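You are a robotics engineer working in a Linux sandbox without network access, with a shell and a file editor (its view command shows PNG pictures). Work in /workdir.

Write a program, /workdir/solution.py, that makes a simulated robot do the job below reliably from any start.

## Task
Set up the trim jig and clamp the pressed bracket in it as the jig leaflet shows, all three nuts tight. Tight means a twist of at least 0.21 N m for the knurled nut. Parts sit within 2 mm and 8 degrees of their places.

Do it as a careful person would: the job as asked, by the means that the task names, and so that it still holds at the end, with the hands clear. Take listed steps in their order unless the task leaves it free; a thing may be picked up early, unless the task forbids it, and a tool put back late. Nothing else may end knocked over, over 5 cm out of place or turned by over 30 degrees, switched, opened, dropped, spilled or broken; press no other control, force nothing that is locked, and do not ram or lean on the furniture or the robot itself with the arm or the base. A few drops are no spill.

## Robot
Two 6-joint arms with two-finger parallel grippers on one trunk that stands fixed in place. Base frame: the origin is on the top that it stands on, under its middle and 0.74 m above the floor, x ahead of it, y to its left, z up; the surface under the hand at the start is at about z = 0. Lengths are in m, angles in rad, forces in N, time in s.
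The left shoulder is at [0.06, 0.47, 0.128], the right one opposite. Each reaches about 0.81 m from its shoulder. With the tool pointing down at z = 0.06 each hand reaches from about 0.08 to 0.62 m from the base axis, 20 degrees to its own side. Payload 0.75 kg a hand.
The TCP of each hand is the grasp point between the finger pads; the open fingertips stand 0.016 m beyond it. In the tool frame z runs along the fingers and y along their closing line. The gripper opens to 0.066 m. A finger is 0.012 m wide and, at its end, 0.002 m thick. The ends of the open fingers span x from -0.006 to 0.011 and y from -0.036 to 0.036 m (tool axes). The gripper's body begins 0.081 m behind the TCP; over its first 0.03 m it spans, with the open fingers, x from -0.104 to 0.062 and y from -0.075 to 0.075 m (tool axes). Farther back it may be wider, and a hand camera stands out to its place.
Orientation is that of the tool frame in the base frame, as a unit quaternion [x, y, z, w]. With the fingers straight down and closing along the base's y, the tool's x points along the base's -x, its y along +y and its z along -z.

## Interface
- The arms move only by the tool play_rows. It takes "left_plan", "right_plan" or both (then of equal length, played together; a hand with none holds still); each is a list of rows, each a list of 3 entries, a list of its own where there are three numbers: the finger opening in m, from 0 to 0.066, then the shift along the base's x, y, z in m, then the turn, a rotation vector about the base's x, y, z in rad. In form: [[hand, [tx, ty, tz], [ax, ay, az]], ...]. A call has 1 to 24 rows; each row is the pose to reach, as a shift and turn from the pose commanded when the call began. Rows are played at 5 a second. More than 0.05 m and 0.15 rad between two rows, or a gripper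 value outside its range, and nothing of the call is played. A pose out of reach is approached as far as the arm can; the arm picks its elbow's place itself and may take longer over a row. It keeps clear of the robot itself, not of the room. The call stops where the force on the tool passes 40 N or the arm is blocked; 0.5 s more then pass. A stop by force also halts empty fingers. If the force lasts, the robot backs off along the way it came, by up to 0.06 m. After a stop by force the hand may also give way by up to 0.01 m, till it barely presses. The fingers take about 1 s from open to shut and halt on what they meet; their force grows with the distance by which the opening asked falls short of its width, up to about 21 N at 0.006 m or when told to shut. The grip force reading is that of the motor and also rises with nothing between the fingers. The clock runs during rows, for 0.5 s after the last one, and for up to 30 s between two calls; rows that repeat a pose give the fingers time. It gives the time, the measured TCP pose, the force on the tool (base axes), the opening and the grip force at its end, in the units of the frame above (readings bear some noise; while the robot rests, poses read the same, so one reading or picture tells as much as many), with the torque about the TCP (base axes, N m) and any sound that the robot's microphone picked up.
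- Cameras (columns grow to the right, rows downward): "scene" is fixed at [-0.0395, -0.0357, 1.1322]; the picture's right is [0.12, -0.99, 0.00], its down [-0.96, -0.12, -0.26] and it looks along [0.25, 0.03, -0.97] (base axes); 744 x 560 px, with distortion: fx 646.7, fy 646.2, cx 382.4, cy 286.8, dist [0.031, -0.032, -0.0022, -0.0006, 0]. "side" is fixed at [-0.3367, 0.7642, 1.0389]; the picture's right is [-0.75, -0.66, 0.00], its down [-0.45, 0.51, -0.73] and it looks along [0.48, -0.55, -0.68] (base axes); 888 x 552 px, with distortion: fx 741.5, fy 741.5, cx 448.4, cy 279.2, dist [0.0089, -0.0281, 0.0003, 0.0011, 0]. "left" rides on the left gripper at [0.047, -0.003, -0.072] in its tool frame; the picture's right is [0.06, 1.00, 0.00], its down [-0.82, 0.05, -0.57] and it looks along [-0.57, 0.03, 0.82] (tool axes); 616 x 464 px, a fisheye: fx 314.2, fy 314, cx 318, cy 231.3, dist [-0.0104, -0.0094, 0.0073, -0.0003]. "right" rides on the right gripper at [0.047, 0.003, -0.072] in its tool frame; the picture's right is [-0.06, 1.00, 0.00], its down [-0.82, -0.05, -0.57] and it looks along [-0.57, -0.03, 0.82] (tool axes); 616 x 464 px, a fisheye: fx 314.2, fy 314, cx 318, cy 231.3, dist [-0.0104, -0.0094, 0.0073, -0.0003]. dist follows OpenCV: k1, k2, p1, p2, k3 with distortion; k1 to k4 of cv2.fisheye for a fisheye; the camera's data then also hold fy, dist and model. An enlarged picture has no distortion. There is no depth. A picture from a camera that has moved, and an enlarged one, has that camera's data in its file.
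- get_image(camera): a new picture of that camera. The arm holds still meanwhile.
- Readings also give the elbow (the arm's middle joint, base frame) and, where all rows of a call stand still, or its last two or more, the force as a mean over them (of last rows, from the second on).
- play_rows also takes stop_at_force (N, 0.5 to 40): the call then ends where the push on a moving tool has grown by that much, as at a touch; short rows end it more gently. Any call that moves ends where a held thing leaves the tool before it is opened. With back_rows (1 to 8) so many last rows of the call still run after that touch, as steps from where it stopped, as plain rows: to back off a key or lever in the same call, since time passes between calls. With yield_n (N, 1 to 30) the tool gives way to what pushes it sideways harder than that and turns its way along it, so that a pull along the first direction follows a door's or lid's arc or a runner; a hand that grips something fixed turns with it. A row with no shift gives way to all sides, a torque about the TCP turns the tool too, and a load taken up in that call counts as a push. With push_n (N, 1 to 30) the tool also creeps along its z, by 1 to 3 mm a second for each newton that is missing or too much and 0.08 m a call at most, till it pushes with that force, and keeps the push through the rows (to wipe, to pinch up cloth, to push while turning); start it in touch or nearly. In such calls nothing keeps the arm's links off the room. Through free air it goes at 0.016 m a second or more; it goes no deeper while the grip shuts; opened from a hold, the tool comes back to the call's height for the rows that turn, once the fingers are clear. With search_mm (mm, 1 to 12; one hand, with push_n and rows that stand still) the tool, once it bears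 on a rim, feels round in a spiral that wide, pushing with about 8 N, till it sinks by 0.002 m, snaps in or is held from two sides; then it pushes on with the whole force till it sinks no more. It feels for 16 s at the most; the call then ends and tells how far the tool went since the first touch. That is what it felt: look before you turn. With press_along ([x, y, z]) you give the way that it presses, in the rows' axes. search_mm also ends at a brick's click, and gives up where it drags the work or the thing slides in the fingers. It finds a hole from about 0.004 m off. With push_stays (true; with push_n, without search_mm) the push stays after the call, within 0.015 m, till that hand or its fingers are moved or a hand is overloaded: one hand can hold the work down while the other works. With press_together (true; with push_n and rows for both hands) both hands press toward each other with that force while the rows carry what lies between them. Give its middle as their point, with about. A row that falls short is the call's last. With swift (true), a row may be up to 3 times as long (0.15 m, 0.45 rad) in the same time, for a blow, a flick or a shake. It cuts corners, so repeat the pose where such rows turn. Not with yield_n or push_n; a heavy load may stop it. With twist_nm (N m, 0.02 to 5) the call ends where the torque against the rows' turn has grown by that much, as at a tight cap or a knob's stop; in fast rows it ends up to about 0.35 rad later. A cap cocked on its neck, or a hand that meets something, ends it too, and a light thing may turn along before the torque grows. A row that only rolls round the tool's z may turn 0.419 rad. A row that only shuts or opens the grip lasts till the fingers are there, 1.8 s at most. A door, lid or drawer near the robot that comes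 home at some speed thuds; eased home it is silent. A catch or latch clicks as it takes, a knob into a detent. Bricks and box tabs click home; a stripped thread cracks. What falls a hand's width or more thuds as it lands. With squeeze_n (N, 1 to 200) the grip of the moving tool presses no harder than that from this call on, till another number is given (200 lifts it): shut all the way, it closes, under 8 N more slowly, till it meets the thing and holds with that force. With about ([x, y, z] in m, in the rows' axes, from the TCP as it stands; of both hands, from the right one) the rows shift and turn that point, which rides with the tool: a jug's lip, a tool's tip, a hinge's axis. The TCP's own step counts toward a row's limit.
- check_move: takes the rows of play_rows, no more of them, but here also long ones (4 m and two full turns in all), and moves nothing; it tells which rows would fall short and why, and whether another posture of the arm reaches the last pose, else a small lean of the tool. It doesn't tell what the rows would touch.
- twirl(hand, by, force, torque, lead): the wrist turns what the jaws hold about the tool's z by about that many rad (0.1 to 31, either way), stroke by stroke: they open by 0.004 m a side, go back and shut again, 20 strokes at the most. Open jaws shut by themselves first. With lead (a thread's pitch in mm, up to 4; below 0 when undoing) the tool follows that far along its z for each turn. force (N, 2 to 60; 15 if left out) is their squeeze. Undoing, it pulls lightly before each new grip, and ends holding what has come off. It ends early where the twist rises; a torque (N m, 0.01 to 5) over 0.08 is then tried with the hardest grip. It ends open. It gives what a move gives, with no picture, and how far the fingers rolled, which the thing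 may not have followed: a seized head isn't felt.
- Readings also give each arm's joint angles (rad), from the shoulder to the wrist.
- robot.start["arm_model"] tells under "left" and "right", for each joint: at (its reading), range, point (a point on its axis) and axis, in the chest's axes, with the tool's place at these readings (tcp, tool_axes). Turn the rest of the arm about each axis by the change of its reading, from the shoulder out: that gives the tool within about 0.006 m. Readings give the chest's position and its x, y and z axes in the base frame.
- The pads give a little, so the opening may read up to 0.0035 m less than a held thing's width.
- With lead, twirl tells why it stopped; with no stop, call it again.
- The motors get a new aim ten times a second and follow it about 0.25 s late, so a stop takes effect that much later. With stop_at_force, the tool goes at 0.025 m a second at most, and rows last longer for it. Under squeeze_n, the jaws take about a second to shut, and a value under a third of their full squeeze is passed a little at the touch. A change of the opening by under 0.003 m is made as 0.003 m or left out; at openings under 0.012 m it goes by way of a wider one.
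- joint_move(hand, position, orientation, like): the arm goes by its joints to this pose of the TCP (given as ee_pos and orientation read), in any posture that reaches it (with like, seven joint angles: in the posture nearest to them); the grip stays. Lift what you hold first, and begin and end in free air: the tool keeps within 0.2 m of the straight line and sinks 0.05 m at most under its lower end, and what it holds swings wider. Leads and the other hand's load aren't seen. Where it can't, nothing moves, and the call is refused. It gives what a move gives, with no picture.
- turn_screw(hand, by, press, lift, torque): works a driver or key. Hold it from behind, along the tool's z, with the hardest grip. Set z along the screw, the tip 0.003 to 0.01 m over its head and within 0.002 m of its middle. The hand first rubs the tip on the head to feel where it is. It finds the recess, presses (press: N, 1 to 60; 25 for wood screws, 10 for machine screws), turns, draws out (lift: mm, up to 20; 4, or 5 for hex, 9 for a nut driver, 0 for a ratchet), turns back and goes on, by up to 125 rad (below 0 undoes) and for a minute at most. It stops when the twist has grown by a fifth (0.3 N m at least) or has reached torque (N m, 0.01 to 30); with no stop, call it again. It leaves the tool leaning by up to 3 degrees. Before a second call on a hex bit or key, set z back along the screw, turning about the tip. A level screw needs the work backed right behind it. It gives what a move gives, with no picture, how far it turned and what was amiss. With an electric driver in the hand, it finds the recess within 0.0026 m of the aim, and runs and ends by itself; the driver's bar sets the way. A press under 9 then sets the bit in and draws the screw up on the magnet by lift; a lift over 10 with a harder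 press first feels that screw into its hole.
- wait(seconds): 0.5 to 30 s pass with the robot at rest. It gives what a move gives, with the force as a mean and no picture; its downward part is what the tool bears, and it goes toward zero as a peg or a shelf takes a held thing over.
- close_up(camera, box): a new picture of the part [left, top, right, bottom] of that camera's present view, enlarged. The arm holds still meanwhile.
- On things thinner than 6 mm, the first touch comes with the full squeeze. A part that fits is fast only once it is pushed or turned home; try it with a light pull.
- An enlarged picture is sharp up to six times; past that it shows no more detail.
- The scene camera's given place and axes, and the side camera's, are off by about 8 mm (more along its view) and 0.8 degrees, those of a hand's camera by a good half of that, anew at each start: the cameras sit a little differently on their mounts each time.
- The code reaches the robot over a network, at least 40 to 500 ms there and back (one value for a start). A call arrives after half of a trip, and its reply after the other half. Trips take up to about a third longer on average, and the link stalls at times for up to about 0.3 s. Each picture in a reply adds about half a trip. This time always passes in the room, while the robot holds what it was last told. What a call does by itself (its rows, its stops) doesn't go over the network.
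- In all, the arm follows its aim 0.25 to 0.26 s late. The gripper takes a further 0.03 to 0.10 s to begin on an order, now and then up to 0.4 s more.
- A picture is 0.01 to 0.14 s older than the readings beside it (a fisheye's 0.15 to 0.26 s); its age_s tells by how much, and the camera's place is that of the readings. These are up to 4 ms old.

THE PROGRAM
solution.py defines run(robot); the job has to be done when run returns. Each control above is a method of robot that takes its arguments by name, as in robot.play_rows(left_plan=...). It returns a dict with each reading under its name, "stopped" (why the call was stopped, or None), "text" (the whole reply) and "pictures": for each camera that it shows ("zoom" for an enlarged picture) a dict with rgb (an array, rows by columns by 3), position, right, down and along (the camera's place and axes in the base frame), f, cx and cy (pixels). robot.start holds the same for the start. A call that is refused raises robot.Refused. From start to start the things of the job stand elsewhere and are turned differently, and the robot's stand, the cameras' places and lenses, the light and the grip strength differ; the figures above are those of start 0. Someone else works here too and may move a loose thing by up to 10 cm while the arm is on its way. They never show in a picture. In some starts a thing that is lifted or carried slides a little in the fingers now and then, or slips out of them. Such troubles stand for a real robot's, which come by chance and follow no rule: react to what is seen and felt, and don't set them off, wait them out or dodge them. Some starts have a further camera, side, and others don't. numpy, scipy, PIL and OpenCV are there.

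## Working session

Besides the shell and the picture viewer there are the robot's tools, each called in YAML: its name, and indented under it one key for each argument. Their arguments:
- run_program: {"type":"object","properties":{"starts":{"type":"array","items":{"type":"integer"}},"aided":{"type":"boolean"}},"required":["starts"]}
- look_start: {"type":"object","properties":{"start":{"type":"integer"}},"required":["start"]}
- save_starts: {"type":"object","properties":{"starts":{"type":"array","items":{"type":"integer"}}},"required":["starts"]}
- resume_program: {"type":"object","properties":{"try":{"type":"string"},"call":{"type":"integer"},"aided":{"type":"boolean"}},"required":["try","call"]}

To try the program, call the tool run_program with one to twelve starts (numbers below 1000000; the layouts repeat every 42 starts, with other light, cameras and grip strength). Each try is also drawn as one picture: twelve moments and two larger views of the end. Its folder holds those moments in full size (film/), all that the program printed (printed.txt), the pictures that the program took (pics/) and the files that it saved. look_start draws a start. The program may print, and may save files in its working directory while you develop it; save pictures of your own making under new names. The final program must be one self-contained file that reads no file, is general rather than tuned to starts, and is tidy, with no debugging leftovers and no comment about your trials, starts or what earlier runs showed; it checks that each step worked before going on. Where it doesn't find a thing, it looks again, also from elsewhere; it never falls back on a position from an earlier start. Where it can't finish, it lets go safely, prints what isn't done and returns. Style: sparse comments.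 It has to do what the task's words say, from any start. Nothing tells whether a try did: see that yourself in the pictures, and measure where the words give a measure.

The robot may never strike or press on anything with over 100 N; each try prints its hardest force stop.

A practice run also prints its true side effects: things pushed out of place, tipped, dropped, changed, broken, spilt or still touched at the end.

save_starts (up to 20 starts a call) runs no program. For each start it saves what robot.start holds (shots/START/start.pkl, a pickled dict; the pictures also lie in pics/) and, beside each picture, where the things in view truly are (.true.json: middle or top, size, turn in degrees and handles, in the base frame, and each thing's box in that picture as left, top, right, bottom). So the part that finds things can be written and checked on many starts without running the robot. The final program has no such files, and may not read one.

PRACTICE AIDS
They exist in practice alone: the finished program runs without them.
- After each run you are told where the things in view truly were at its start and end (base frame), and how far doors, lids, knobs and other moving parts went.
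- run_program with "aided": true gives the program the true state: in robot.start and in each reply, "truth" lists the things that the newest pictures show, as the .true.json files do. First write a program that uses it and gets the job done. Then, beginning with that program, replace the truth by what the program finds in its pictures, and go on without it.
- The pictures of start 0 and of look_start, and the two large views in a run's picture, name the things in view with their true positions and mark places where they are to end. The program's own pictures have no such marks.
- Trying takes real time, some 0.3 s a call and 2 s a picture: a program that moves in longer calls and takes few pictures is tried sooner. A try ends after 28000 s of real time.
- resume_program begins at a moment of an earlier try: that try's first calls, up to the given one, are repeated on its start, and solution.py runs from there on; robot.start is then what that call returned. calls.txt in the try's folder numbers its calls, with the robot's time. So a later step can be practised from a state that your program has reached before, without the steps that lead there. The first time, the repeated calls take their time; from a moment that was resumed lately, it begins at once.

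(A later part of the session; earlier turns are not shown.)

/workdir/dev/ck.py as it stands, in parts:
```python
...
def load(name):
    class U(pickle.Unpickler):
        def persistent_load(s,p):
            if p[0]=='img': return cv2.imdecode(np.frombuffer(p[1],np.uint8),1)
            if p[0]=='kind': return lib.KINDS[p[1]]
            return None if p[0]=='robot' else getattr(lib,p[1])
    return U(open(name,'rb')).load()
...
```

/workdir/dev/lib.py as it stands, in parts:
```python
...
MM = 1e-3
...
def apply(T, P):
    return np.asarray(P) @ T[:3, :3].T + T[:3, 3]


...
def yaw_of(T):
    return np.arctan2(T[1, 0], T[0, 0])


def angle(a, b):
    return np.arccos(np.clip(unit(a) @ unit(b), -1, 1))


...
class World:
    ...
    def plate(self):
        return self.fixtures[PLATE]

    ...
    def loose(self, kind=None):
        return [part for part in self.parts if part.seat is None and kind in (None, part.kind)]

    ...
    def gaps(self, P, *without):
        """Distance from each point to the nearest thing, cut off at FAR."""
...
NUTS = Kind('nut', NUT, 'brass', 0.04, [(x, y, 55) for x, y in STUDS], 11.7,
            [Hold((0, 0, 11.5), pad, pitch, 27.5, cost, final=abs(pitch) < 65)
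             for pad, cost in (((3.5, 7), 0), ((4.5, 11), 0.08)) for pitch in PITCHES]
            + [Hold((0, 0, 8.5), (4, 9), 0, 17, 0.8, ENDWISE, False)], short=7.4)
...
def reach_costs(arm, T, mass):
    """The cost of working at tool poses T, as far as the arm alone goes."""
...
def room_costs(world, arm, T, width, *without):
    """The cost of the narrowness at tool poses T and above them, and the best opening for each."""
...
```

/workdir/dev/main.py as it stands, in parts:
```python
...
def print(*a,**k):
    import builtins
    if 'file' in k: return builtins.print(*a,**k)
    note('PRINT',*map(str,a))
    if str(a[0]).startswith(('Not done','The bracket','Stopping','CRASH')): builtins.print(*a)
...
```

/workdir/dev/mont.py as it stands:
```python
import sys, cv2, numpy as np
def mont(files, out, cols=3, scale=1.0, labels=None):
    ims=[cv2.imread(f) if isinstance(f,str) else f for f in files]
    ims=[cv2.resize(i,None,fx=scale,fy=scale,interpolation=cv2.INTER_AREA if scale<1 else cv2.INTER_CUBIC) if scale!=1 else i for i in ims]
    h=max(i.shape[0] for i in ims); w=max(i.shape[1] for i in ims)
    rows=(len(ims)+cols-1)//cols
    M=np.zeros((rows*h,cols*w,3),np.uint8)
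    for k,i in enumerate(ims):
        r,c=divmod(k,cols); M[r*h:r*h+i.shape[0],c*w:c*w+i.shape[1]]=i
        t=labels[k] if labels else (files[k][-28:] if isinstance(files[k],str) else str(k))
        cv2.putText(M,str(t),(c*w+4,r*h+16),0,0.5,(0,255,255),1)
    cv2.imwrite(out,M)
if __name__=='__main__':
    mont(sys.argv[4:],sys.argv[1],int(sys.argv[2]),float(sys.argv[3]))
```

```bash
cd /workdir; cat src/50_plan.py; ls runs/039_start49/*.pkl | head -20; cat dev/ck.py
```

```text
# ---------------------------------------------------------------- planning how a part gets to its seat

LIFT = 0.045
GAPES = (15 * MM, 7 * MM)


class Place:
    """A pose for a part. One on a fixture is reached by sliding down over the depth."""

    def __init__(self, T, cost=0.0, fixture=None, depth=0.0, seat=None):
        self.T, self.cost, self.fixture, self.depth, self.seat = T, cost, fixture, depth, seat


class Stance:
    """How an arm holds a part at a place."""

    def __init__(self, arm, hold, place, symmetry, opening):
        self.arm, self.hold, self.place, self.symmetry, self.opening = arm, hold, place, symmetry, opening
        self.tool = place.T @ symmetry @ hold.G


def way_in(T):
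    """The direction from which open fingers come to pose(s) T: as nearly from above as they can."""
    return unit(Z - T[..., 2:3, 1] * T[..., :3, 1])


def reach_costs(arm, T, mass):
    """The cost of working at tool poses T, as far as the arm alone goes."""
    margin = np.minimum(arm.ik(T)[1], arm.ik(shifted(T, LIFT * way_in(T)))[1] + 0.03)
    tilt = np.arccos(np.clip(-T[..., 2, 2], -1, 1))
    burden = 50 * mass ** 2 * ramp(np.linalg.norm(T[..., :2, 3] - arm.base[:2], axis=-1), 0.52, 0.6)
    cost = 0.3 * tilt ** 2 + 0.5 * ramp(margin, 0.25, 0) ** 2 + np.abs(T[..., 2, 1]) + burden
    return np.where((margin > 0) & (tilt < 1.15) & (np.abs(T[..., 2, 1]) < 0.6), cost, np.inf)


def room_costs(world, arm, T, width, *without):
    """The cost of the narrowness at tool poses T and above them, and the best opening for each."""
    poses = shifted(T[:, None], np.array([0, 0.3, 1])[:, None] * LIFT * way_in(T)[:, None])
    q = arm.ik(poses)[0].reshape(-1, 6)
    costs, openings = np.full(len(T), np.inf), np.zeros(len(T))
    shut = world.room(arm, q[::3], width, *without)
    for gape, extra in zip(GAPES, (0, 0.25)):
        if costs.min() > extra + 0.1:
            opening = min(width + gape, OPEN)
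            room = np.minimum(shut, world.room(arm, q, opening, *without).reshape(len(T), -1).min(1))
            cost = np.where(room > 0.6 * MM, extra + 0.8 * ramp(room, 0.009, 0) ** 2 + ramp(room, 0.003, 0), np.inf)
            openings[cost < costs], costs = opening, np.minimum(cost, costs)
    return costs, openings


def is_free(world, part, T, margin):
    """Whether the other loose parts leave room for the part at pose T and above it."""
    P = apply(T, part.kind.skin) + np.arange(0.003, LIFT, 0.007)[:, None, None] * Z
    return all(other.kind.shape.distance(apply(inv(other.T), P)).min() > margin for other in world.parts
               if other is not part and other.seat is None and np.linalg.norm(other.middle - T[:3, 3]) < 0.25)


def seats_for(world, kind):
    """The places at which parts of this kind are still to be let go."""
    return [Place(shifted(T, kind.short * Z), 0, PLATE, kind.depth - kind.short, i) for i, T in world.free_seats(kind).items()]


def table_spots(world, part, count):
    """Free spots on the table: spread out, roomy and near the middle."""
    P = level_grid((0.13, -0.4), (0.52, 0.45), 0.0, 0.01).reshape(-1, 3)
    reach = np.linalg.norm((part.kind.skin - part.kind.centre)[:, :2], axis=1).max()
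    around = np.vstack([circle(0, 0, 12, r / MM, 12)[:, :3] for r in np.linspace(0.01, reach + 0.028, 4)])
    room = world.gaps(P[:, None] + around, part).min(1)
    worth = np.where(room > 3 * MM, room * 10 - np.abs(P[:, 1] - 0.01), -np.inf)
    spots = []
    while len(spots) < count and worth.max() > -np.inf:
        spots.append(P[worth.argmax()])
        worth[np.linalg.norm(P - spots[-1], axis=1) < 0.06 + 0.025 * len(spots)] = -np.inf
    return spots


def stopovers(world, part):
    """Places where the part can be set down and taken anew."""
    kind, places = part.kind, []
    if kind in PEGS:
        wanted = [tuple(np.round(T[:2, 3] / MM)) for peg in PEGS for T in peg.seats]
        holes = [(PLATE, at(*xy, 6), 0.3) for xy in HOLES if xy not in wanted]
        holes += [(RACK, at(*xy, 7), 0.1) for xy in RACK_HOLES if RACK in world.fixtures]
        places += [Place(world.fixtures[fixture] @ T, cost, fixture, kind.depth) for fixture, T, cost in holes]
    for p in table_spots(world, part, 6):
        for yaw in np.arange(8) * np.pi / 4:
            if kind not in PEGS and (yaw == 0 or not kind.round):
                places.append(Place(flat(*p[:2], yaw), 0.1))
            if kind in PEGS or kind is NUTS:
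                R = spin(2, yaw) @ spin(1, np.pi / 2)
                places.append(Place(pose(p + kind.shape.box[1, 0] * Z - R @ kind.centre, R), 0.6))
    return [place for place in places if is_free(world, part, place.T, 4 * MM)]


def plan(world, arms, part, goals, stops=(), held=None, shunned=()):
    """The cheapest transfers, as pairs of stances, that bring a part to one of the goals, and their cost.

    held is the arm and hold where the part is in a hand already. Collisions are checked only where it matters."""
    kind = part.kind
    goals = [goal for goal in goals if is_free(world, part, goal.T, 1.5 * MM)]
    if not goals or not (held or is_free(world, part, part.T, -1.5 * MM)):
        return np.inf, None
    places = [Place(part.T), *stops, *goals]
    holds = ([held[1]] if held else []) + kind.holds
    grips = [(arm, hold) for arm in arms for hold in holds]
    tools = np.array([place.T for place in places])[:, None, None] @ kind.symmetries @ np.array([h.G for h in holds])[:, None]
    costs = np.concatenate([reach_costs(arm, tools, kind.mass) for arm in arms], 1)
    for i, place in enumerate(places):
        if place.seat is not None:
            costs[i, [not hold.final for _, hold in grips]] = np.inf
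    for arm, T in shunned:
        alike = np.abs(tools - T).max((-2, -1)) < 0.3
        alike &= np.linalg.norm(tools[..., :3, 3] - T[:3, 3], axis=-1) < 0.012
        costs[:, arms.index(arm) * len(holds):][:, :len(holds)] += 0.7 * alike
    checked = {}
    if held:
        costs[0] = np.inf
        costs[0, grips.index(held), 0], checked[0, grips.index(held)] = 0, np.zeros(len(kind.symmetries))
    fixed = np.array([hold.cost + 1 for _, hold in grips])
    extra = np.array([place.cost for place in places])
    while True:
        least = costs.min(2)
        ways = least[:, None] + least[None] + fixed
        step = ways.min(2) + extra
        step[len(places) - len(goals):] = step[:, 0] = np.inf
        total, paths = step[0], [[0, i] for i in range(len(places))]
        for _ in range(3 * bool(stops)):
            via = (total[:, None] + step).argmin(0)
            longer = total[via] + step[via, np.arange(len(places))]
            paths = [paths[v] + [i] if longer[i] < total[i] else paths[i] for i, v in enumerate(via)]
            total = np.minimum(total, longer)
        goal = len(places) - len(goals) + total[-len(goals):].argmin()
        if total[goal] == np.inf:
            return np.inf, None
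        used = [(i, ways[a, b].argmin()) for a, b in zip(paths[goal], paths[goal][1:]) for i in (a, b)]
        unchecked = [key for key in used if key not in checked]
        if not unchecked:
            break
        for i, g in unchecked[:1] + [key for key in unchecked[1:] if key[0] == goal]:
            (arm, hold), possible = grips[g], np.isfinite(costs[i, g])
            checked[i, g] = np.zeros(len(possible))
            narrow, checked[i, g][possible] = room_costs(world, arm, tools[i, g % len(holds), possible], hold.width, part)
            costs[i, g, possible] += narrow
    stances = [Stance(*grips[g], places[i], kind.symmetries[k := costs[i, g].argmin()], checked[i, g][k]) for i, g in used]
    return total[goal], list(zip(stances[::2], stances[1::2]))
runs/039_start49/ck.pkl
runs/039_start49/t1007.pkl
runs/039_start49/t388.pkl
runs/039_start49/t507.pkl
runs/039_start49/t579.pkl
runs/039_start49/t589.pkl
runs/039_start49/t600.pkl
runs/039_start49/t611.pkl
runs/039_start49/t622.pkl
runs/039_start49/t633.pkl
runs/039_start49/t644.pkl
runs/039_start49/t655.pkl
runs/039_start49/t666.pkl
runs/039_start49/t677.pkl
runs/039_start49/t688.pkl
runs/039_start49/t699.pkl
runs/039_start49/t710.pkl
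runs/039_start49/t721.pkl
runs/039_start49/t732.pkl
runs/039_start49/t743.pkl
from lib import *
import lib, pickle
np.set_printoptions(precision=2,suppress=True,linewidth=170)
def load(name):
    class U(pickle.Unpickler):
        def persistent_load(s,p):
            if p[0]=='img': return cv2.imdecode(np.frombuffer(p[1],np.uint8),1)
            if p[0]=='kind': return lib.KINDS[p[1]]
            return None if p[0]=='robot' else getattr(lib,p[1])
    return U(open(name,'rb')).load()
def bgr(v): return np.ascontiguousarray(v.rgb[:,:,::-1])
def planimg(v,z,low,high,cell,grid=0.05,gain=1):
    im,ok=plan_view(v,v.rgb,low,high,z,cell); im=np.ascontiguousarray(np.clip(im[::-1,::-1,::-1]*float(gain),0,255).astype(np.uint8)); H,W=im.shape[:2]
    for x in np.arange(np.ceil(low[0]/grid),high[0]/grid)*grid:
        r=int(round(H-1-(x-low[0])/cell)); im[r,::4]=(0,255,255); cv2.putText(im,'%.0f'%(x*1e3),(0,r-2),0,0.35,(0,255,255))
    for y in np.arange(np.ceil(low[1]/grid),high[1]/grid)*grid:
        c=int(round(W-1-(y-low[1])/cell)); im[::4,c]=(0,255,255); cv2.putText(im,'%.0f'%(y*1e3),(c+2,10),0,0.35,(0,255,255))
    return im
import json,glob
def from_pic(f,arm,width=0.066):
    d=json.load(open(f[:-4]+'.json')); d['rgb']=np.ascontiguousarray(cv2.imread(f)[:,:,::-1])
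    if arm: arm.width=width
    return View(d,arm)
def draw(v,items,others=(),k=1.0,crop=None,im=None):
    im=bgr(v) if im is None else im
    if k!=1: im=cv2.resize(im,None,fx=k,fy=k,interpolation=cv2.INTER_CUBIC)
    for shape,T in items:
        p=Probes(v,shape,T,0.001,others)
        if not p.count: continue
        for uv,n,s in zip(p.uv,p.normal,p.support(T)):
            c=((uv+0.5)*k-0.5)*16; t=n[::-1]*(1,-1)*24
            cv2.line(im,tuple((c-t).astype(int)),tuple((c+t).astype(int)),(0,255,0) if s>0.3 else (255,0,255),1,cv2.LINE_AA,4)
    if crop is not None:
        u=(v.project(crop[0])*k).astype(int); h=crop[1]; im=np.pad(im,((h,h),(h,h),(0,0))); u=np.clip(u,0,np.array(im.shape[1::-1])-2*h); im=im[u[1]:u[1]+2*h,u[0]:u[0]+2*h].copy()
    return im
from mont import mont
def frame_plan(v,T,z,low,high,cell,grid=10):
    xs,ys=(np.arange(a,b,cell) for a,b in zip(low,high))
    P=np.stack(np.broadcast_arrays(xs[None],ys[::-1,None],z),-1)*1e-3
    im=np.ascontiguousarray(sample(v.rgb,v.project(apply(T,P)))[:,:,::-1]); H,W=im.shape[:2]
    for x in np.arange(np.ceil(low[0]/grid),high[0]/grid)*grid:
        c=min(int(round((x-low[0])/cell)),W-1); im[::4,c]=(0,255,255); cv2.putText(im,'%.0f'%x,(c+2,H-3),0,0.35,(0,255,255))
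    for y in np.arange(np.ceil(low[1]/grid),high[1]/grid)*grid:
        r=max(H-1-int(round((y-low[1])/cell)),0); im[r,::4]=(0,255,255); cv2.putText(im,'%.0f'%y,(2,r-2),0,0.35,(0,255,255))
    return im
def zooms(run):
    """call number -> zoom picture file"""
    calls=[int(l.split()[0]) for l in open(run+'/calls.txt') if 'close_up' in l]
    fs=sorted(glob.glob(run+'/pics/*zoom.png'),key=lambda f:int(f.split('/')[-1].split('_')[0]))
    assert len(fs)==len(calls),(len(fs),len(calls))
    return dict(zip(calls,fs))
```

View /workdir/runs/039_start49/film.png

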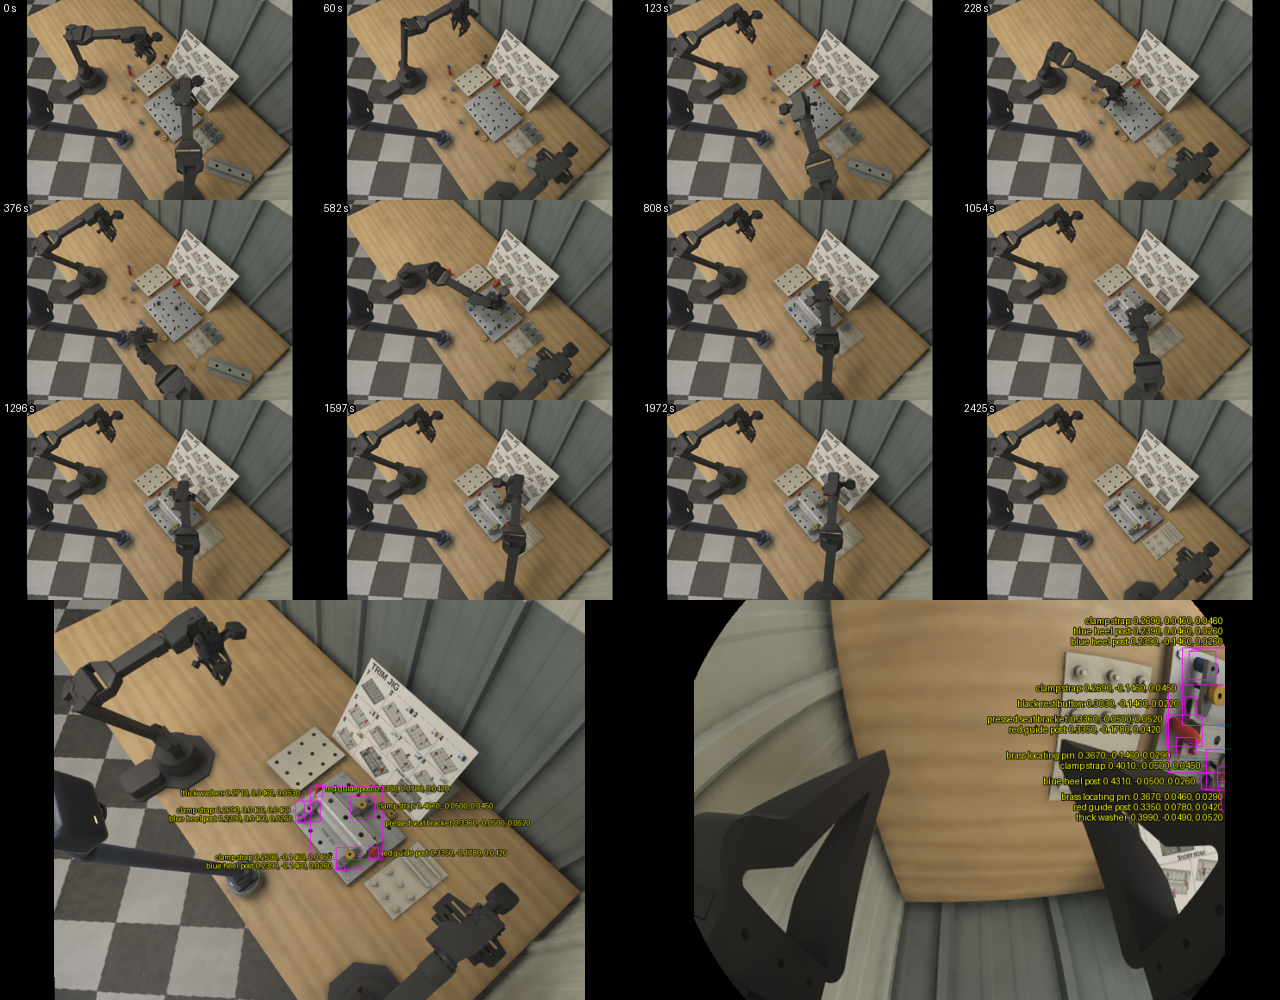

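```bash
cd /workdir/dev; cat > t49.py <<'E'
from ck import *
arms,world=load('../runs/039_start49/t589.pkl')
print(world.plate[:3,3]/MM, np.degrees(yaw_of(world.plate)))
for f,T in world.fixtures.items(): print([k for k,v in vars(lib).items() if v is f][0], T[:3,3]/MM, np.degrees(yaw_of(T)))
for p in world.parts: print(p.kind.name,p.seat,p.middle/MM, np.degrees(angle(p.T[:3,2],Z)))
nut=world.loose(NUTS)[0]
print(nut.T)
print('gap', world.gaps(apply(nut.T,NUTS.skin),nut).min())
for arm in arms:
  for h in NUTS.holds:
    T=nut.T@NUTS.symmetries@h.G
    c=reach_costs(arm,T,0.04); ok=np.isfinite(c)
    if ok.any():
        n,o=room_costs(world,arm,T[ok],h.width,nut)
        print(arm.name,np.degrees(angle(h.G[:3,2],-Z)).round(), ok.sum(), (c[ok]+n).min())
E
python3 t49.py; cat ../src/15_shapes.py
```

```text
[329.63 -51.63   0.  ] -0.18801238608757698
PLATE [329.63 -51.63   0.  ] -0.18801238608757698
LEAFLET [507.84  20.07   0.19] -0.298632797086671
RACK [380.2  208.5    0.05] 2.9325275187344175
TRAY [ 364.8  -290.54    0.32] -2.0978558937058476
strap 0 [395.63 -51.84  46.  ] 0.0
strap 2 [ 263.31 -147.41   46.  ] 0.0
strap 1 [263.94  44.59  46.  ] 0.0
washer 2 [ 265.31 -147.42   53.  ] 0.0
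washer 0 [393.63 -51.84  53.  ] 0.0
bracket 0 [329.63 -51.63  52.6 ] 0.0
rest button 1 [297.94  44.48  22.  ] 0.0
guide post 0 [330.05  76.37  42.  ] 0.0
nut 2 [ 265.31 -147.42   64.03] 0.0
locating pin 0 [361.94  44.27  29.  ] 0.0
nut 0 [393.63 -51.84  63.99] 0.0
rest button 0 [361.63 -51.73  22.  ] 0.0
heel post 1 [233.94  44.69  26.  ] 0.0
rest button 2 [ 297.31 -147.52   22.  ] 0.0
locating pin 1 [ 361.31 -147.73   29.  ] 0.0
guide post 1 [ 329.21 -179.63   42.  ] 0.0
heel post 0 [425.63 -51.94  26.  ] 0.0
heel post 2 [ 233.31 -147.31   26.  ] 0.0
washer 1 [265.94  44.58  53.  ] 0.0
nut None [ 464.71 -115.67    8.46] 180.0
[[ 1.   -0.   -0.    0.46]
 [-0.   -1.    0.   -0.12]
 [-0.    0.   -1.    0.02]
 [ 0.    0.    0.    1.  ]]
gap -3.9998570300295994e-05
left 130.0 5 inf
left 130.0 5 inf
left 130.0 5 inf
left 130.0 5 inf
right 130.0 12 inf
right 130.0 13 inf
right 130.0 12 inf
right 130.0 13 inf
# ---------------------------------------------------------------- shapes (given in mm, kept in m)

class Section:
    """A plane outline with a table of the signed distance to it."""

    def __init__(self, corners, holes=()):
        self.corners = np.array(corners, float) * MM
        self.cell = max(np.ptp(self.corners, axis=0).max() / 250, 0.25 * MM)
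        self.low = self.corners.min(0) - 0.03
        self.high = self.corners.max(0) + 0.03
        grid = np.stack(np.meshgrid(*map(np.arange, self.low, self.high + 2 * self.cell, [self.cell] * 2),
                                    indexing='ij'), -1)
        gap, inside = np.full(grid.shape[:2], np.inf), np.zeros(grid.shape[:2], bool)
        for a, b in zip(self.corners, np.roll(self.corners, -1, 0)):
            d, side = grid - a, b - a
            t = np.clip(d @ side / (side @ side), 0, 1)
            gap = np.minimum(gap, np.linalg.norm(d - t[..., None] * side, axis=-1))
            if side[1]:
                inside ^= ((d[..., 1] < 0) != (d[..., 1] < side[1])) & (d[..., 0] < d[..., 1] * side[0] / side[1])
        self.table = np.where(inside, -gap, gap)
        for hole in np.reshape(holes, (-1, 3)) * MM:
            self.table = np.maximum(self.table, hole[2] - np.linalg.norm(grid - hole[:2], axis=-1))

    def distance(self, u, v):
        i, j = ((np.clip(w, self.low[k], self.high[k]) - self.low[k]) / self.cell for k, w in enumerate((u, v)))
        return map_coordinates(self.table, [i, j], order=1)


def circle(x, y, z, r, n=24):
    """Edge samples, as rows of a point and a direction, of a level circle."""
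    a = (np.arange(n) + 0.5) * 2 * np.pi / n
    c, s = np.cos(a), np.sin(a)
    return np.c_[(x + r * c) * MM, (y + r * s) * MM, np.full(n, z * MM), -s, c, np.zeros(n)]


def stroke(a, b, step):
    """Edge samples of a straight line."""
    a, b = np.array(a, float), np.array(b, float)
    n = int(round(np.linalg.norm(b - a) / step))
    return np.c_[(a + (np.arange(n)[:, None] + 0.5) / max(n, 1) * (b - a)) * MM, np.tile(unit(b - a), (n, 1))]


def outline(corners, z, step):
    return np.vstack([stroke([*a, z], [*b, z], step) for a, b in zip(corners, np.roll(corners, -1, 0))])


def moved(T, edges):
    return np.c_[apply(T, edges[:, :3]), edges[:, 3:] @ T[:3, :3].T]


def oblong(x, y):
    return [(-x, -y), (x, -y), (x, y), (-x, y)]


class Turned:
    """A body turned about z from a profile of (radius, height), from the bottom to the top."""

    def __init__(self, profile):
        self.profile = np.array(profile, float)
        self.section = Section(np.vstack([self.profile, self.profile[::-1] * (-1, 1)]))
        r = self.profile[:, 0].max()
        self.box = np.array([(-r, -r, profile[0][1]), (r, r, profile[-1][1])]) * MM
        self.rings = np.vstack([circle(0, 0, z, r, int(12 + 2.2 * r)) for r, z in profile])

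    def distance(self, P):
        return self.section.distance(np.hypot(P[..., 0], P[..., 1]), P[..., 2])

    def edges(self, eye):
        edges, eye = [self.rings], eye / MM
        for (r0, z0), (r1, z1) in zip(self.profile, self.profile[1:]):
            if z1 - z0 > 1:
                cos = (r0 + (r1 - r0) / (z1 - z0) * (eye[2] - z0)) / max(np.hypot(*eye[:2]), 1e-6)
                for a in np.arctan2(eye[1], eye[0]) + np.arccos(cos) * np.array([-1, 1]) if abs(cos) < 1 else ():
                    c, s = np.cos(a), np.sin(a)
                    edges.append(stroke((r0 * c, r0 * s, z0), (r1 * c, r1 * s, z1), 2.0))
        return np.vstack(edges)


class Slab:
    """An outline in x and y, with round holes (x, y, radius), drawn out between two heights."""

    def __init__(self, corners, bottom, top, step=5.0, holes=()):
        self.section = Section(corners, holes)
        self.box = np.c_[[np.min(corners, 0), np.max(corners, 0)], [bottom, top]] * MM
        self.lines = np.vstack([outline(corners, bottom, step), outline(corners, top, step)]
                               + [stroke([*c, bottom], [*c, top], step) for c in corners])

    def distance(self, P):
        across = self.section.distance(P[..., 0], P[..., 1])
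        along = np.maximum(self.box[0, 2] - P[..., 2], P[..., 2] - self.box[1, 2])
        return np.minimum(np.maximum(across, along), 0) + np.hypot(np.maximum(across, 0), np.maximum(along, 0))

    def edges(self, eye):
        return self.lines


class Shape:
    """Solids, each at its pose, and further edges such as those of holes."""

    def __init__(self, solids, marks=(), marks_only=False):
        self.solids = [s if isinstance(s, tuple) else (s, np.eye(4)) for s in solids]
        self.outlined = [] if marks_only else self.solids
        self.marks = np.vstack([np.zeros((0, 6)), *marks])
        corners = np.vstack([apply(T, np.array(np.meshgrid(*solid.box.T)).reshape(3, -1).T)
                             for solid, T in self.solids])
        self.box = np.array([corners.min(0), corners.max(0)])
        self.middle, self.radius = self.box.mean(0), np.linalg.norm(self.box[1] - self.box[0]) / 2

    def distance(self, P, far=0.025):
        """Signed distance, cut off at far."""
        gap = np.full(P.shape[:-1], far)
        for solid, T in self.solids:
            Q = apply(inv(T), P)
            near = ((Q > solid.box[0] - far) & (Q < solid.box[1] + far)).all(-1)
            if near.any():
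                gap[near] = np.minimum(gap[near], solid.distance(Q[near]))
        return gap

    def edges(self, eye):
        return np.vstack([self.marks] + [moved(T, solid.edges(apply(inv(T), eye))) for solid, T in self.outlined])


def at(x, y, z=0.0):
    return pose(np.array([x, y, z]) * MM)


SPIGOT = [(4.4, 0), (5.9, 1.5), (5.9, 12)]
REST = Shape([Turned(SPIGOT + [(11, 12), (11, 31), (10, 32)])])
PIN = Shape([Turned(SPIGOT + [(11, 12), (11, 32), (4.4, 32), (4.4, 37.4), (1.2, 46)])])
HEEL = Shape([Turned(SPIGOT + [(11, 12), (11, 34.8), (3, 34.8), (3, 38.6), (1.8, 40)])])
GUIDE = Shape([Turned(SPIGOT + [(10.35, 12), (10.35, 60), (5.3, 72)])])
NUT = Shape([Turned([(9, 0), (9, 6), (14, 6), (14, 17)])], [circle(0, 0, z, 4.2) for z in (0, 17)])
WASHER = Shape([Turned([(12, 0), (12, 4)])], [circle(0, 0, z, 5.2) for z in (0, 4)])
STRAP = Shape([Slab([(-42, -12), (22, -12), (38, -6), (38, 6), (22, 12), (-42, 12)], 0.5, 9.5, 3)],
              [circle(x, 0, z, r) for x, r in ((0, 5.35), (-32, 4.7)) for z in (0, 10)])
HAT = [(-46, 0), (46, 0), (46, 3), (20, 3), (18.5, 29.2), (-18.5, 29.2), (-20, 3), (-46, 3)]
PIN_HOLES = Shape([(Slab(HAT, -116, 116, 7), pose(R=spin(0, np.pi / 2)))], [circle(32, y, 3.1, 4.9) for y in (-96, 96)], True)
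BRACKET = Shape(PIN_HOLES.solids, [PIN_HOLES.marks] + [circle(0, y, 29.3, 7.5) for y in (-70, 0, 70)])
STUD = Turned([(3.2, 18), (3.2, 30), (3.9, 31), (3.9, 65.5), (2.6, 66.7)])
BOLT = Turned([(7, 18), (7, 23)])

PLATE_TOP = 18 * MM
HOLES = [(x, y) for x in (-96, -32, 32, 96) for y in (-96, -48, 0, 48, 96)] + [(0, 128), (0, -128)]
STUDS = [(64, 0), (-64, 96), (-64, -96)]
PLATE_HOLES = np.array([(x, y, 18) for x, y in HOLES]) * MM
PLATE = Shape([Slab(oblong(115, 150), 0, 18, 12, [(x, y, 6.3) for x, y in HOLES])] + [(STUD, at(*s)) for s in STUDS]
              + [(BOLT, at(*b)) for b in oblong(102, 138)], [circle(x, y, 18, 6.3, 16) for x, y in HOLES])

RACK_HOLES = [(x, y) for x in (-81, -27, 27, 81) for y in (-54, 0, 54)]
RACK = Shape([Slab(oblong(106, 78), 0, 19, 10, [(x, y, 6.5) for x, y in RACK_HOLES])],
             [circle(x, y, 19, 6.5, 16) for x, y in RACK_HOLES])
PEDESTAL, SPIKE = Turned([(8, 4), (8, 15), (3.3, 15), (3.3, 19)]), Turned([(8, 4), (8, 14), (3.3, 14), (3.3, 22)])
RAIL = Slab(oblong(4, 58), 4, 15, 8)
TRAY = Shape([Slab(oblong(105, 65), 0, 4, 6), (RAIL, at(35, 0)), (RAIL, at(75, 0))]
             + [(solid, at(x, y)) for solid, x in ((PEDESTAL, -27), (SPIKE, -83)) for y in (-46, 0, 46)])
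TRAY_PLACES = [(shape, at(x, y, 15)) for shape, x in ((STRAP, 57), (WASHER, -27)) for y in (-46, 0, 46)]
FULL_TRAY = Shape(TRAY.solids + [(shape.solids[0][0], T) for shape, T in TRAY_PLACES])
LEAFLET, LEAFLET_RANGE = (Shape([(Slab([(x, 2), (x + 142, 262), (185, 2)], -y, y), pose(R=spin(0, np.pi / 2)))])
                          for x, y in ((0, 211), (-30, 300)))
LEAFLET_FOOT = Shape(LEAFLET.solids, [stroke((0, -140, 2), (0, 140, 2), 10)], True)
LEAFLET_RIM = Shape(LEAFLET.solids, [stroke((0, y, 2), (142, y, 262), 10) for y in (-211, 211)] + [LEAFLET_FOOT.marks], True)
MAST = Shape([Turned([(50, 0), (50, 42), (36, 42), (36, 100)]),
              (Turned([(20, 0), (20, 500)]), pose((-0.004, 0, 0.09), spin(1, -0.33)))])
SHOULDER = Shape([Turned([(108, 0), (108, 14), (78, 14), (78, 80), (62, 80), (62, 160)]),
                  (Slab(oblong(70, 55), 0, 65, 50), at(-140, 0))])
SHOULDER_GUARD = Shape([(Slab(oblong(153, 99), 0, 77, 50), at(-49, 0)), Turned([(68, 0), (68, 165)])])
```

```bash
cd /workdir; sed -n '/^147 /,/^310 /p' runs/039_start75/log.txt | cut -c1-170 | grep -vE "^[0-9]+ (landed|gripped|settled|entered|pushed|fixture)" | head -90; grep -h -A1 tighten runs/039_start*/log.txt | cut -c1-200 | grep -v relocate | grep -v '^--' | head -70
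```

```text
147 relocate 0.89 [-0.57 -0.78  1.01] 0.12
147 == install locating pin 44.4
147 -- locating pin l(223,272,36 t15 o37) l(315,-54,42 t15 o37)
151 relocate 0.38 [ 0.25 -0.18  0.99] 0.04
151 PRINT Recovering: the locating pin is not where it should be.
151 TROUBLE the locating pin is not where it should be 
151 TEXT 
162 find locating pin 1.2 [221.76 271.49  23.07] 0.0
162 -- locating pin l(273,235,36 t15 o37) l(315,-54,42 t15 o37)
164 relocate 0.38 [-0.1   0.01  0.94] 0.04
164 PRINT Recovering: the locating pin is not where it should be.
164 TROUBLE the locating pin is not where it should be 
164 TEXT 
175 find locating pin 1.22 [271.68 234.9   22.98] 0.0
175 -- locating pin l(223,272,36 t15 o37) l(315,-54,42 t15 o37)
177 relocate 0.45 [ 0.08 -0.08  1.19] 0.09
182 held 0.57 [ 0.54  0.07 -0.22] [ 0.74  0.27 -0.2 ]
190 relocate 0.44 [0.42 0.39 0.76] 0.3
190 -- locating pin r(270,230,35 t50 o37) r(317,-249,41 t50 o37)
194 relocate 0.67 [-0.66 -0.31  1.23] 0.08
200 held 0.74 [ 0.44  0.46 -0.09] [-0.45 -0.1   0.53]
207 relocate 0.75 [0.21 0.2  1.23] 0.13
207 == install heel post 49.18
207 -- heel post l(405,227,36 t0 o37) l(181,-53,42 t0 o37)
211 relocate 0.03 [ 0.23 -1.   -0.1 ] 0.01
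211 PRINT Recovering: the heel post is not where it should be.
211 TROUBLE the heel post is not where it should be 
211 TEXT 
222 find heel post 1.19 [490.73 211.9   11.  ] 90.0
222 -- heel post l(439,35,37 t15 o37) l(187,-53,43 t15 o37)
224 relocate 0.53 [0.14 0.23 0.48] 0.13
229 held 0.59 [ 0.25  0.11 -0.05] [ 0.11  0.05 -0.03]
238 relocate 0.59 [ 0.69 -0.1   0.12] 0.35
238 -- heel post l(476,214,18 t28 o37) l(182,-240,41 t62 o37)
241 relocate 0.59 [-0.18 -0.29  0.41] 0.1
248 held 0.69 [ 0.25 -0.02  0.16] [ 0.48  0.73 -0.92]
255 relocate 0.58 [ 0.27 -0.66  0.44] 0.19
255 -- heel post r(437,-172,22 t0 o37) r(134,36,22 t0 o37)
260 relocate 0.69 [-1.03 -0.11  0.69] 0.02
267 held 0.68 [0.15 0.61 7.81] [-0.03 -9.29  0.4 ]
272 relocate 0.71 [-0.43  0.02 -0.33] 0.19
272 -- heel post l(119,51,16 t40 o37) l(377,-144,42 t50 o29)
276 relocate 0.59 [-1.72 -0.66 -0.3 ] 0.03
277 PRINT Recovering: the hand does not get to the part.
277 TROUBLE the hand does not get to the part 
277 TEXT left hand out of reach, approached as far as the arm can: row 3 (row 3: the arm would meet the robot's body; short by 0.023 m and 0.0 rad)
279 -- heel post l(122,45,22 t40 o37) l(213,62,36 t50 o37)
282 relocate 0.54 [0.84 0.23 0.8 ] 0.19
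283 PRINT Recovering: the hand does not get to the part.
283 TROUBLE the hand does not get to the part 
283 TEXT left hand out of reach, approached as far as the arm can: row 3 (row 3: the arm would meet the robot's body; short by 0.014 m and 0.0 rad)
285 -- heel post l(118,50,17 t40 o37) l(377,-144,42 t50 o29)
288 relocate 0.55 [-0.92 -0.04 -0.85] 0.19
289 PRINT Recovering: the hand does not get to the part.
289 TROUBLE the hand does not get to the part 
289 TEXT left hand out of reach, approached as far as the arm can: row 3 (row 3: the arm would meet the robot's body; short by 0.019 m and 0.0 rad)
291 -- heel post r(118,49,18 t28 o37) r(179,-196,41 t62 o37)
296 relocate 0.68 [ 0.32  0.7  -0.28] 0.67
305 held 0.83 [0.93 0.51 0.24] [ 0.12  0.44 -0.21]
312 relocate 0.68 [1.73 0.01 0.  ] 0.22
312 -- heel post r(190,-202,42 t0 o37) r(382,-148,42 t0 o37)
314 relocate 0.67 [-0.48 -0.16  0.14] 0.08
319 held 0.66 [-0.01  0.56 -0.18] [ 0.4  -0.18  0.  ]
325 relocate 0.65 [0.52 0.87 0.92] 0.32
325 == install guide post 115.84
325 -- guide post r(202,14,45 t0 o36) r(285,-22,51 t0 o36)
327 relocate 0.6 [-0.74  0.77  1.53] 0.21
336 held 0.57 [-0.23  0.63 -0.07] [ 0.88 -0.58  0.01]
347 relocate 0.61 [0.5  0.5  1.88] 0.55
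347 -- guide post r(432,-35,46 t15 o36) r(283,-278,52 t15 o36)
349 relocate 0.55 [-0.4   0.39  1.21] 0.17
355 held 0.57 [-0.26  0.53 -0.28] [-0.19 -0.23  0.05]
365 relocate 0.61 [0.31 0.45 1.64] 0.74
365 == install bracket 116.78
365 -- bracket r(493,-575,25 t0 o55) r(281,-146,63 t0 o55)
367 relocate 0.67 [ 0.36 -0.1   1.45] 0.16
373 held 0.56 [-0.23  0.45 -0.39] [ 0.14 -0.06  0.22]
379 relocate 0.69 [0.32 0.33 0.44] 0.14
379 == install strap 117.32
379 -- strap r(359,-356,33 t0 o39) r(355,-150,58 t0 o39)
381 relocate 0.61 [-1.02 -0.02 -0.4 ] 0.02
388 held 0.59 [0.28 0.31 0.38] [ 0.03 -0.89 -0.3 ]
396 relocate 0.54 [ 1.05  0.12 -0.  ] 1.46
396 -- strap r(363,-403,33 t0 o39) r(217,-246,58 t0 o39)
398 relocate 0.49 [ 1.75  0.26 -0.33] 0.1
404 held 0.62 [ 0.01  0.46 -0.52] [0.24 0.5  0.5 ]
410 relocate 0.7 [0.09 0.37 0.15] 0.24
410 -- strap r(358,-449,33 t0 o39) r(217,-54,58 t0 o39)
412 relocate 0.52 [1.   0.46 0.09] 0.06
418 held 0.6 [-0.77  0.54 -0.11] [0.11 0.39 0.54]
589 tighten [0.   0.   0.07 0.16 0.16 0.23 0.28 0.3  0.35 0.43 0.34 0.27 0.22 0.13] 32.9
610 tighten [0.   0.13 0.14 0.19 0.27 0.31 0.32 0.46 0.5 ] 33.4
626 tighten [0.   0.27 0.26 0.19 0.08 0.05] 32.8
638 tighten [0.   0.27 0.38 0.41] 32.6
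566 tighten [0.   0.22 0.26 0.2  0.18 0.09 0.03] 32.6
577 tighten [0.   0.32 0.4  0.36] 32.6
591 tighten [0.   0.21 0.24 0.3  0.35 0.39 0.41] 33.4
605 tighten [ 0.    0.19  0.18  0.23  0.11 -0.01] 33.5
621 tighten [0.   0.23 0.29 0.37 0.35 0.29 0.21 0.14] 33.2
588 tighten [ 0.   -0.06  0.08  0.07  0.09  0.2   0.17  0.31  0.27  0.42  0.42] 28.8
600 tighten [0.   0.17 0.38 0.35 0.38] 29.0
616 tighten [0.   0.2  0.26 0.34 0.26 0.31 0.26 0.12 0.08] 29.0
608 tighten [ 0.    0.14  0.19  0.13  0.07 -0.07  0.11  0.2   0.29  0.32  0.38  0.42] 26.6
625 tighten [0.   0.05 0.02 0.13 0.21 0.28 0.29 0.34 0.39 0.45] 26.3
641 tighten [ 0.    0.11  0.09 -0.06  0.12  0.31  0.33  0.44  0.47] 26.0
1019 PRINT Not done: 1 x nut to be seated, 3 x nut to be tightened.
1019 END 237.1
570 tighten [0.   0.13 0.2  0.25 0.23 0.17 0.13 0.02] 19.8
587 tighten [ 0.   -0.05  0.16  0.3   0.25  0.2   0.27  0.29  0.14  0.14] 20.0
607 tighten [ 0.    0.16  0.08  0.08  0.04 -0.01  0.25  0.36  0.38  0.3   0.31  0.17 -0.06] 19.9
626 tighten [0.   0.03 0.04 0.15 0.15 0.24 0.31 0.31 0.25 0.18 0.12] 19.9
642 tighten [0.   0.17 0.26 0.35 0.36 0.44] 27.7
660 tighten [ 0.   -0.08  0.1   0.13  0.12  0.23  0.3   0.35  0.36  0.45] 27.1
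680 tighten [ 0.    0.05  0.1   0.03 -0.05  0.2   0.28  0.35  0.39  0.35  0.35  0.26  0.13] 26.8
645 tighten [0.   0.22 0.29 0.27 0.23 0.22 0.17 0.07] 21.9
663 tighten [ 0.   -0.04  0.05  0.28  0.22  0.26  0.19  0.1   0.12] 21.7
681 tighten [ 0.    0.22  0.14  0.12 -0.02  0.    0.21  0.31  0.29  0.19  0.12] 21.9
699 tighten [0.   0.18 0.21 0.25 0.29 0.28 0.18 0.1 ] 22.5
715 tighten [ 0.    0.04 -0.02  0.18  0.28  0.22  0.2   0.14  0.13] 21.8
735 tighten [ 0.    0.16  0.15  0.13  0.03 -0.04  0.11  0.3   0.26  0.23  0.15  0.12] 22.1
750 tighten [ 0.   -0.05  0.08  0.31  0.28  0.25  0.14  0.12] 22.1
769 tighten [ 0.    0.17  0.12  0.07 -0.1   0.11  0.26  0.25  0.27  0.25  0.09  0.01] 21.9
788 tighten [0.   0.13 0.16 0.28 0.29 0.29 0.2  0.21] 21.7
```

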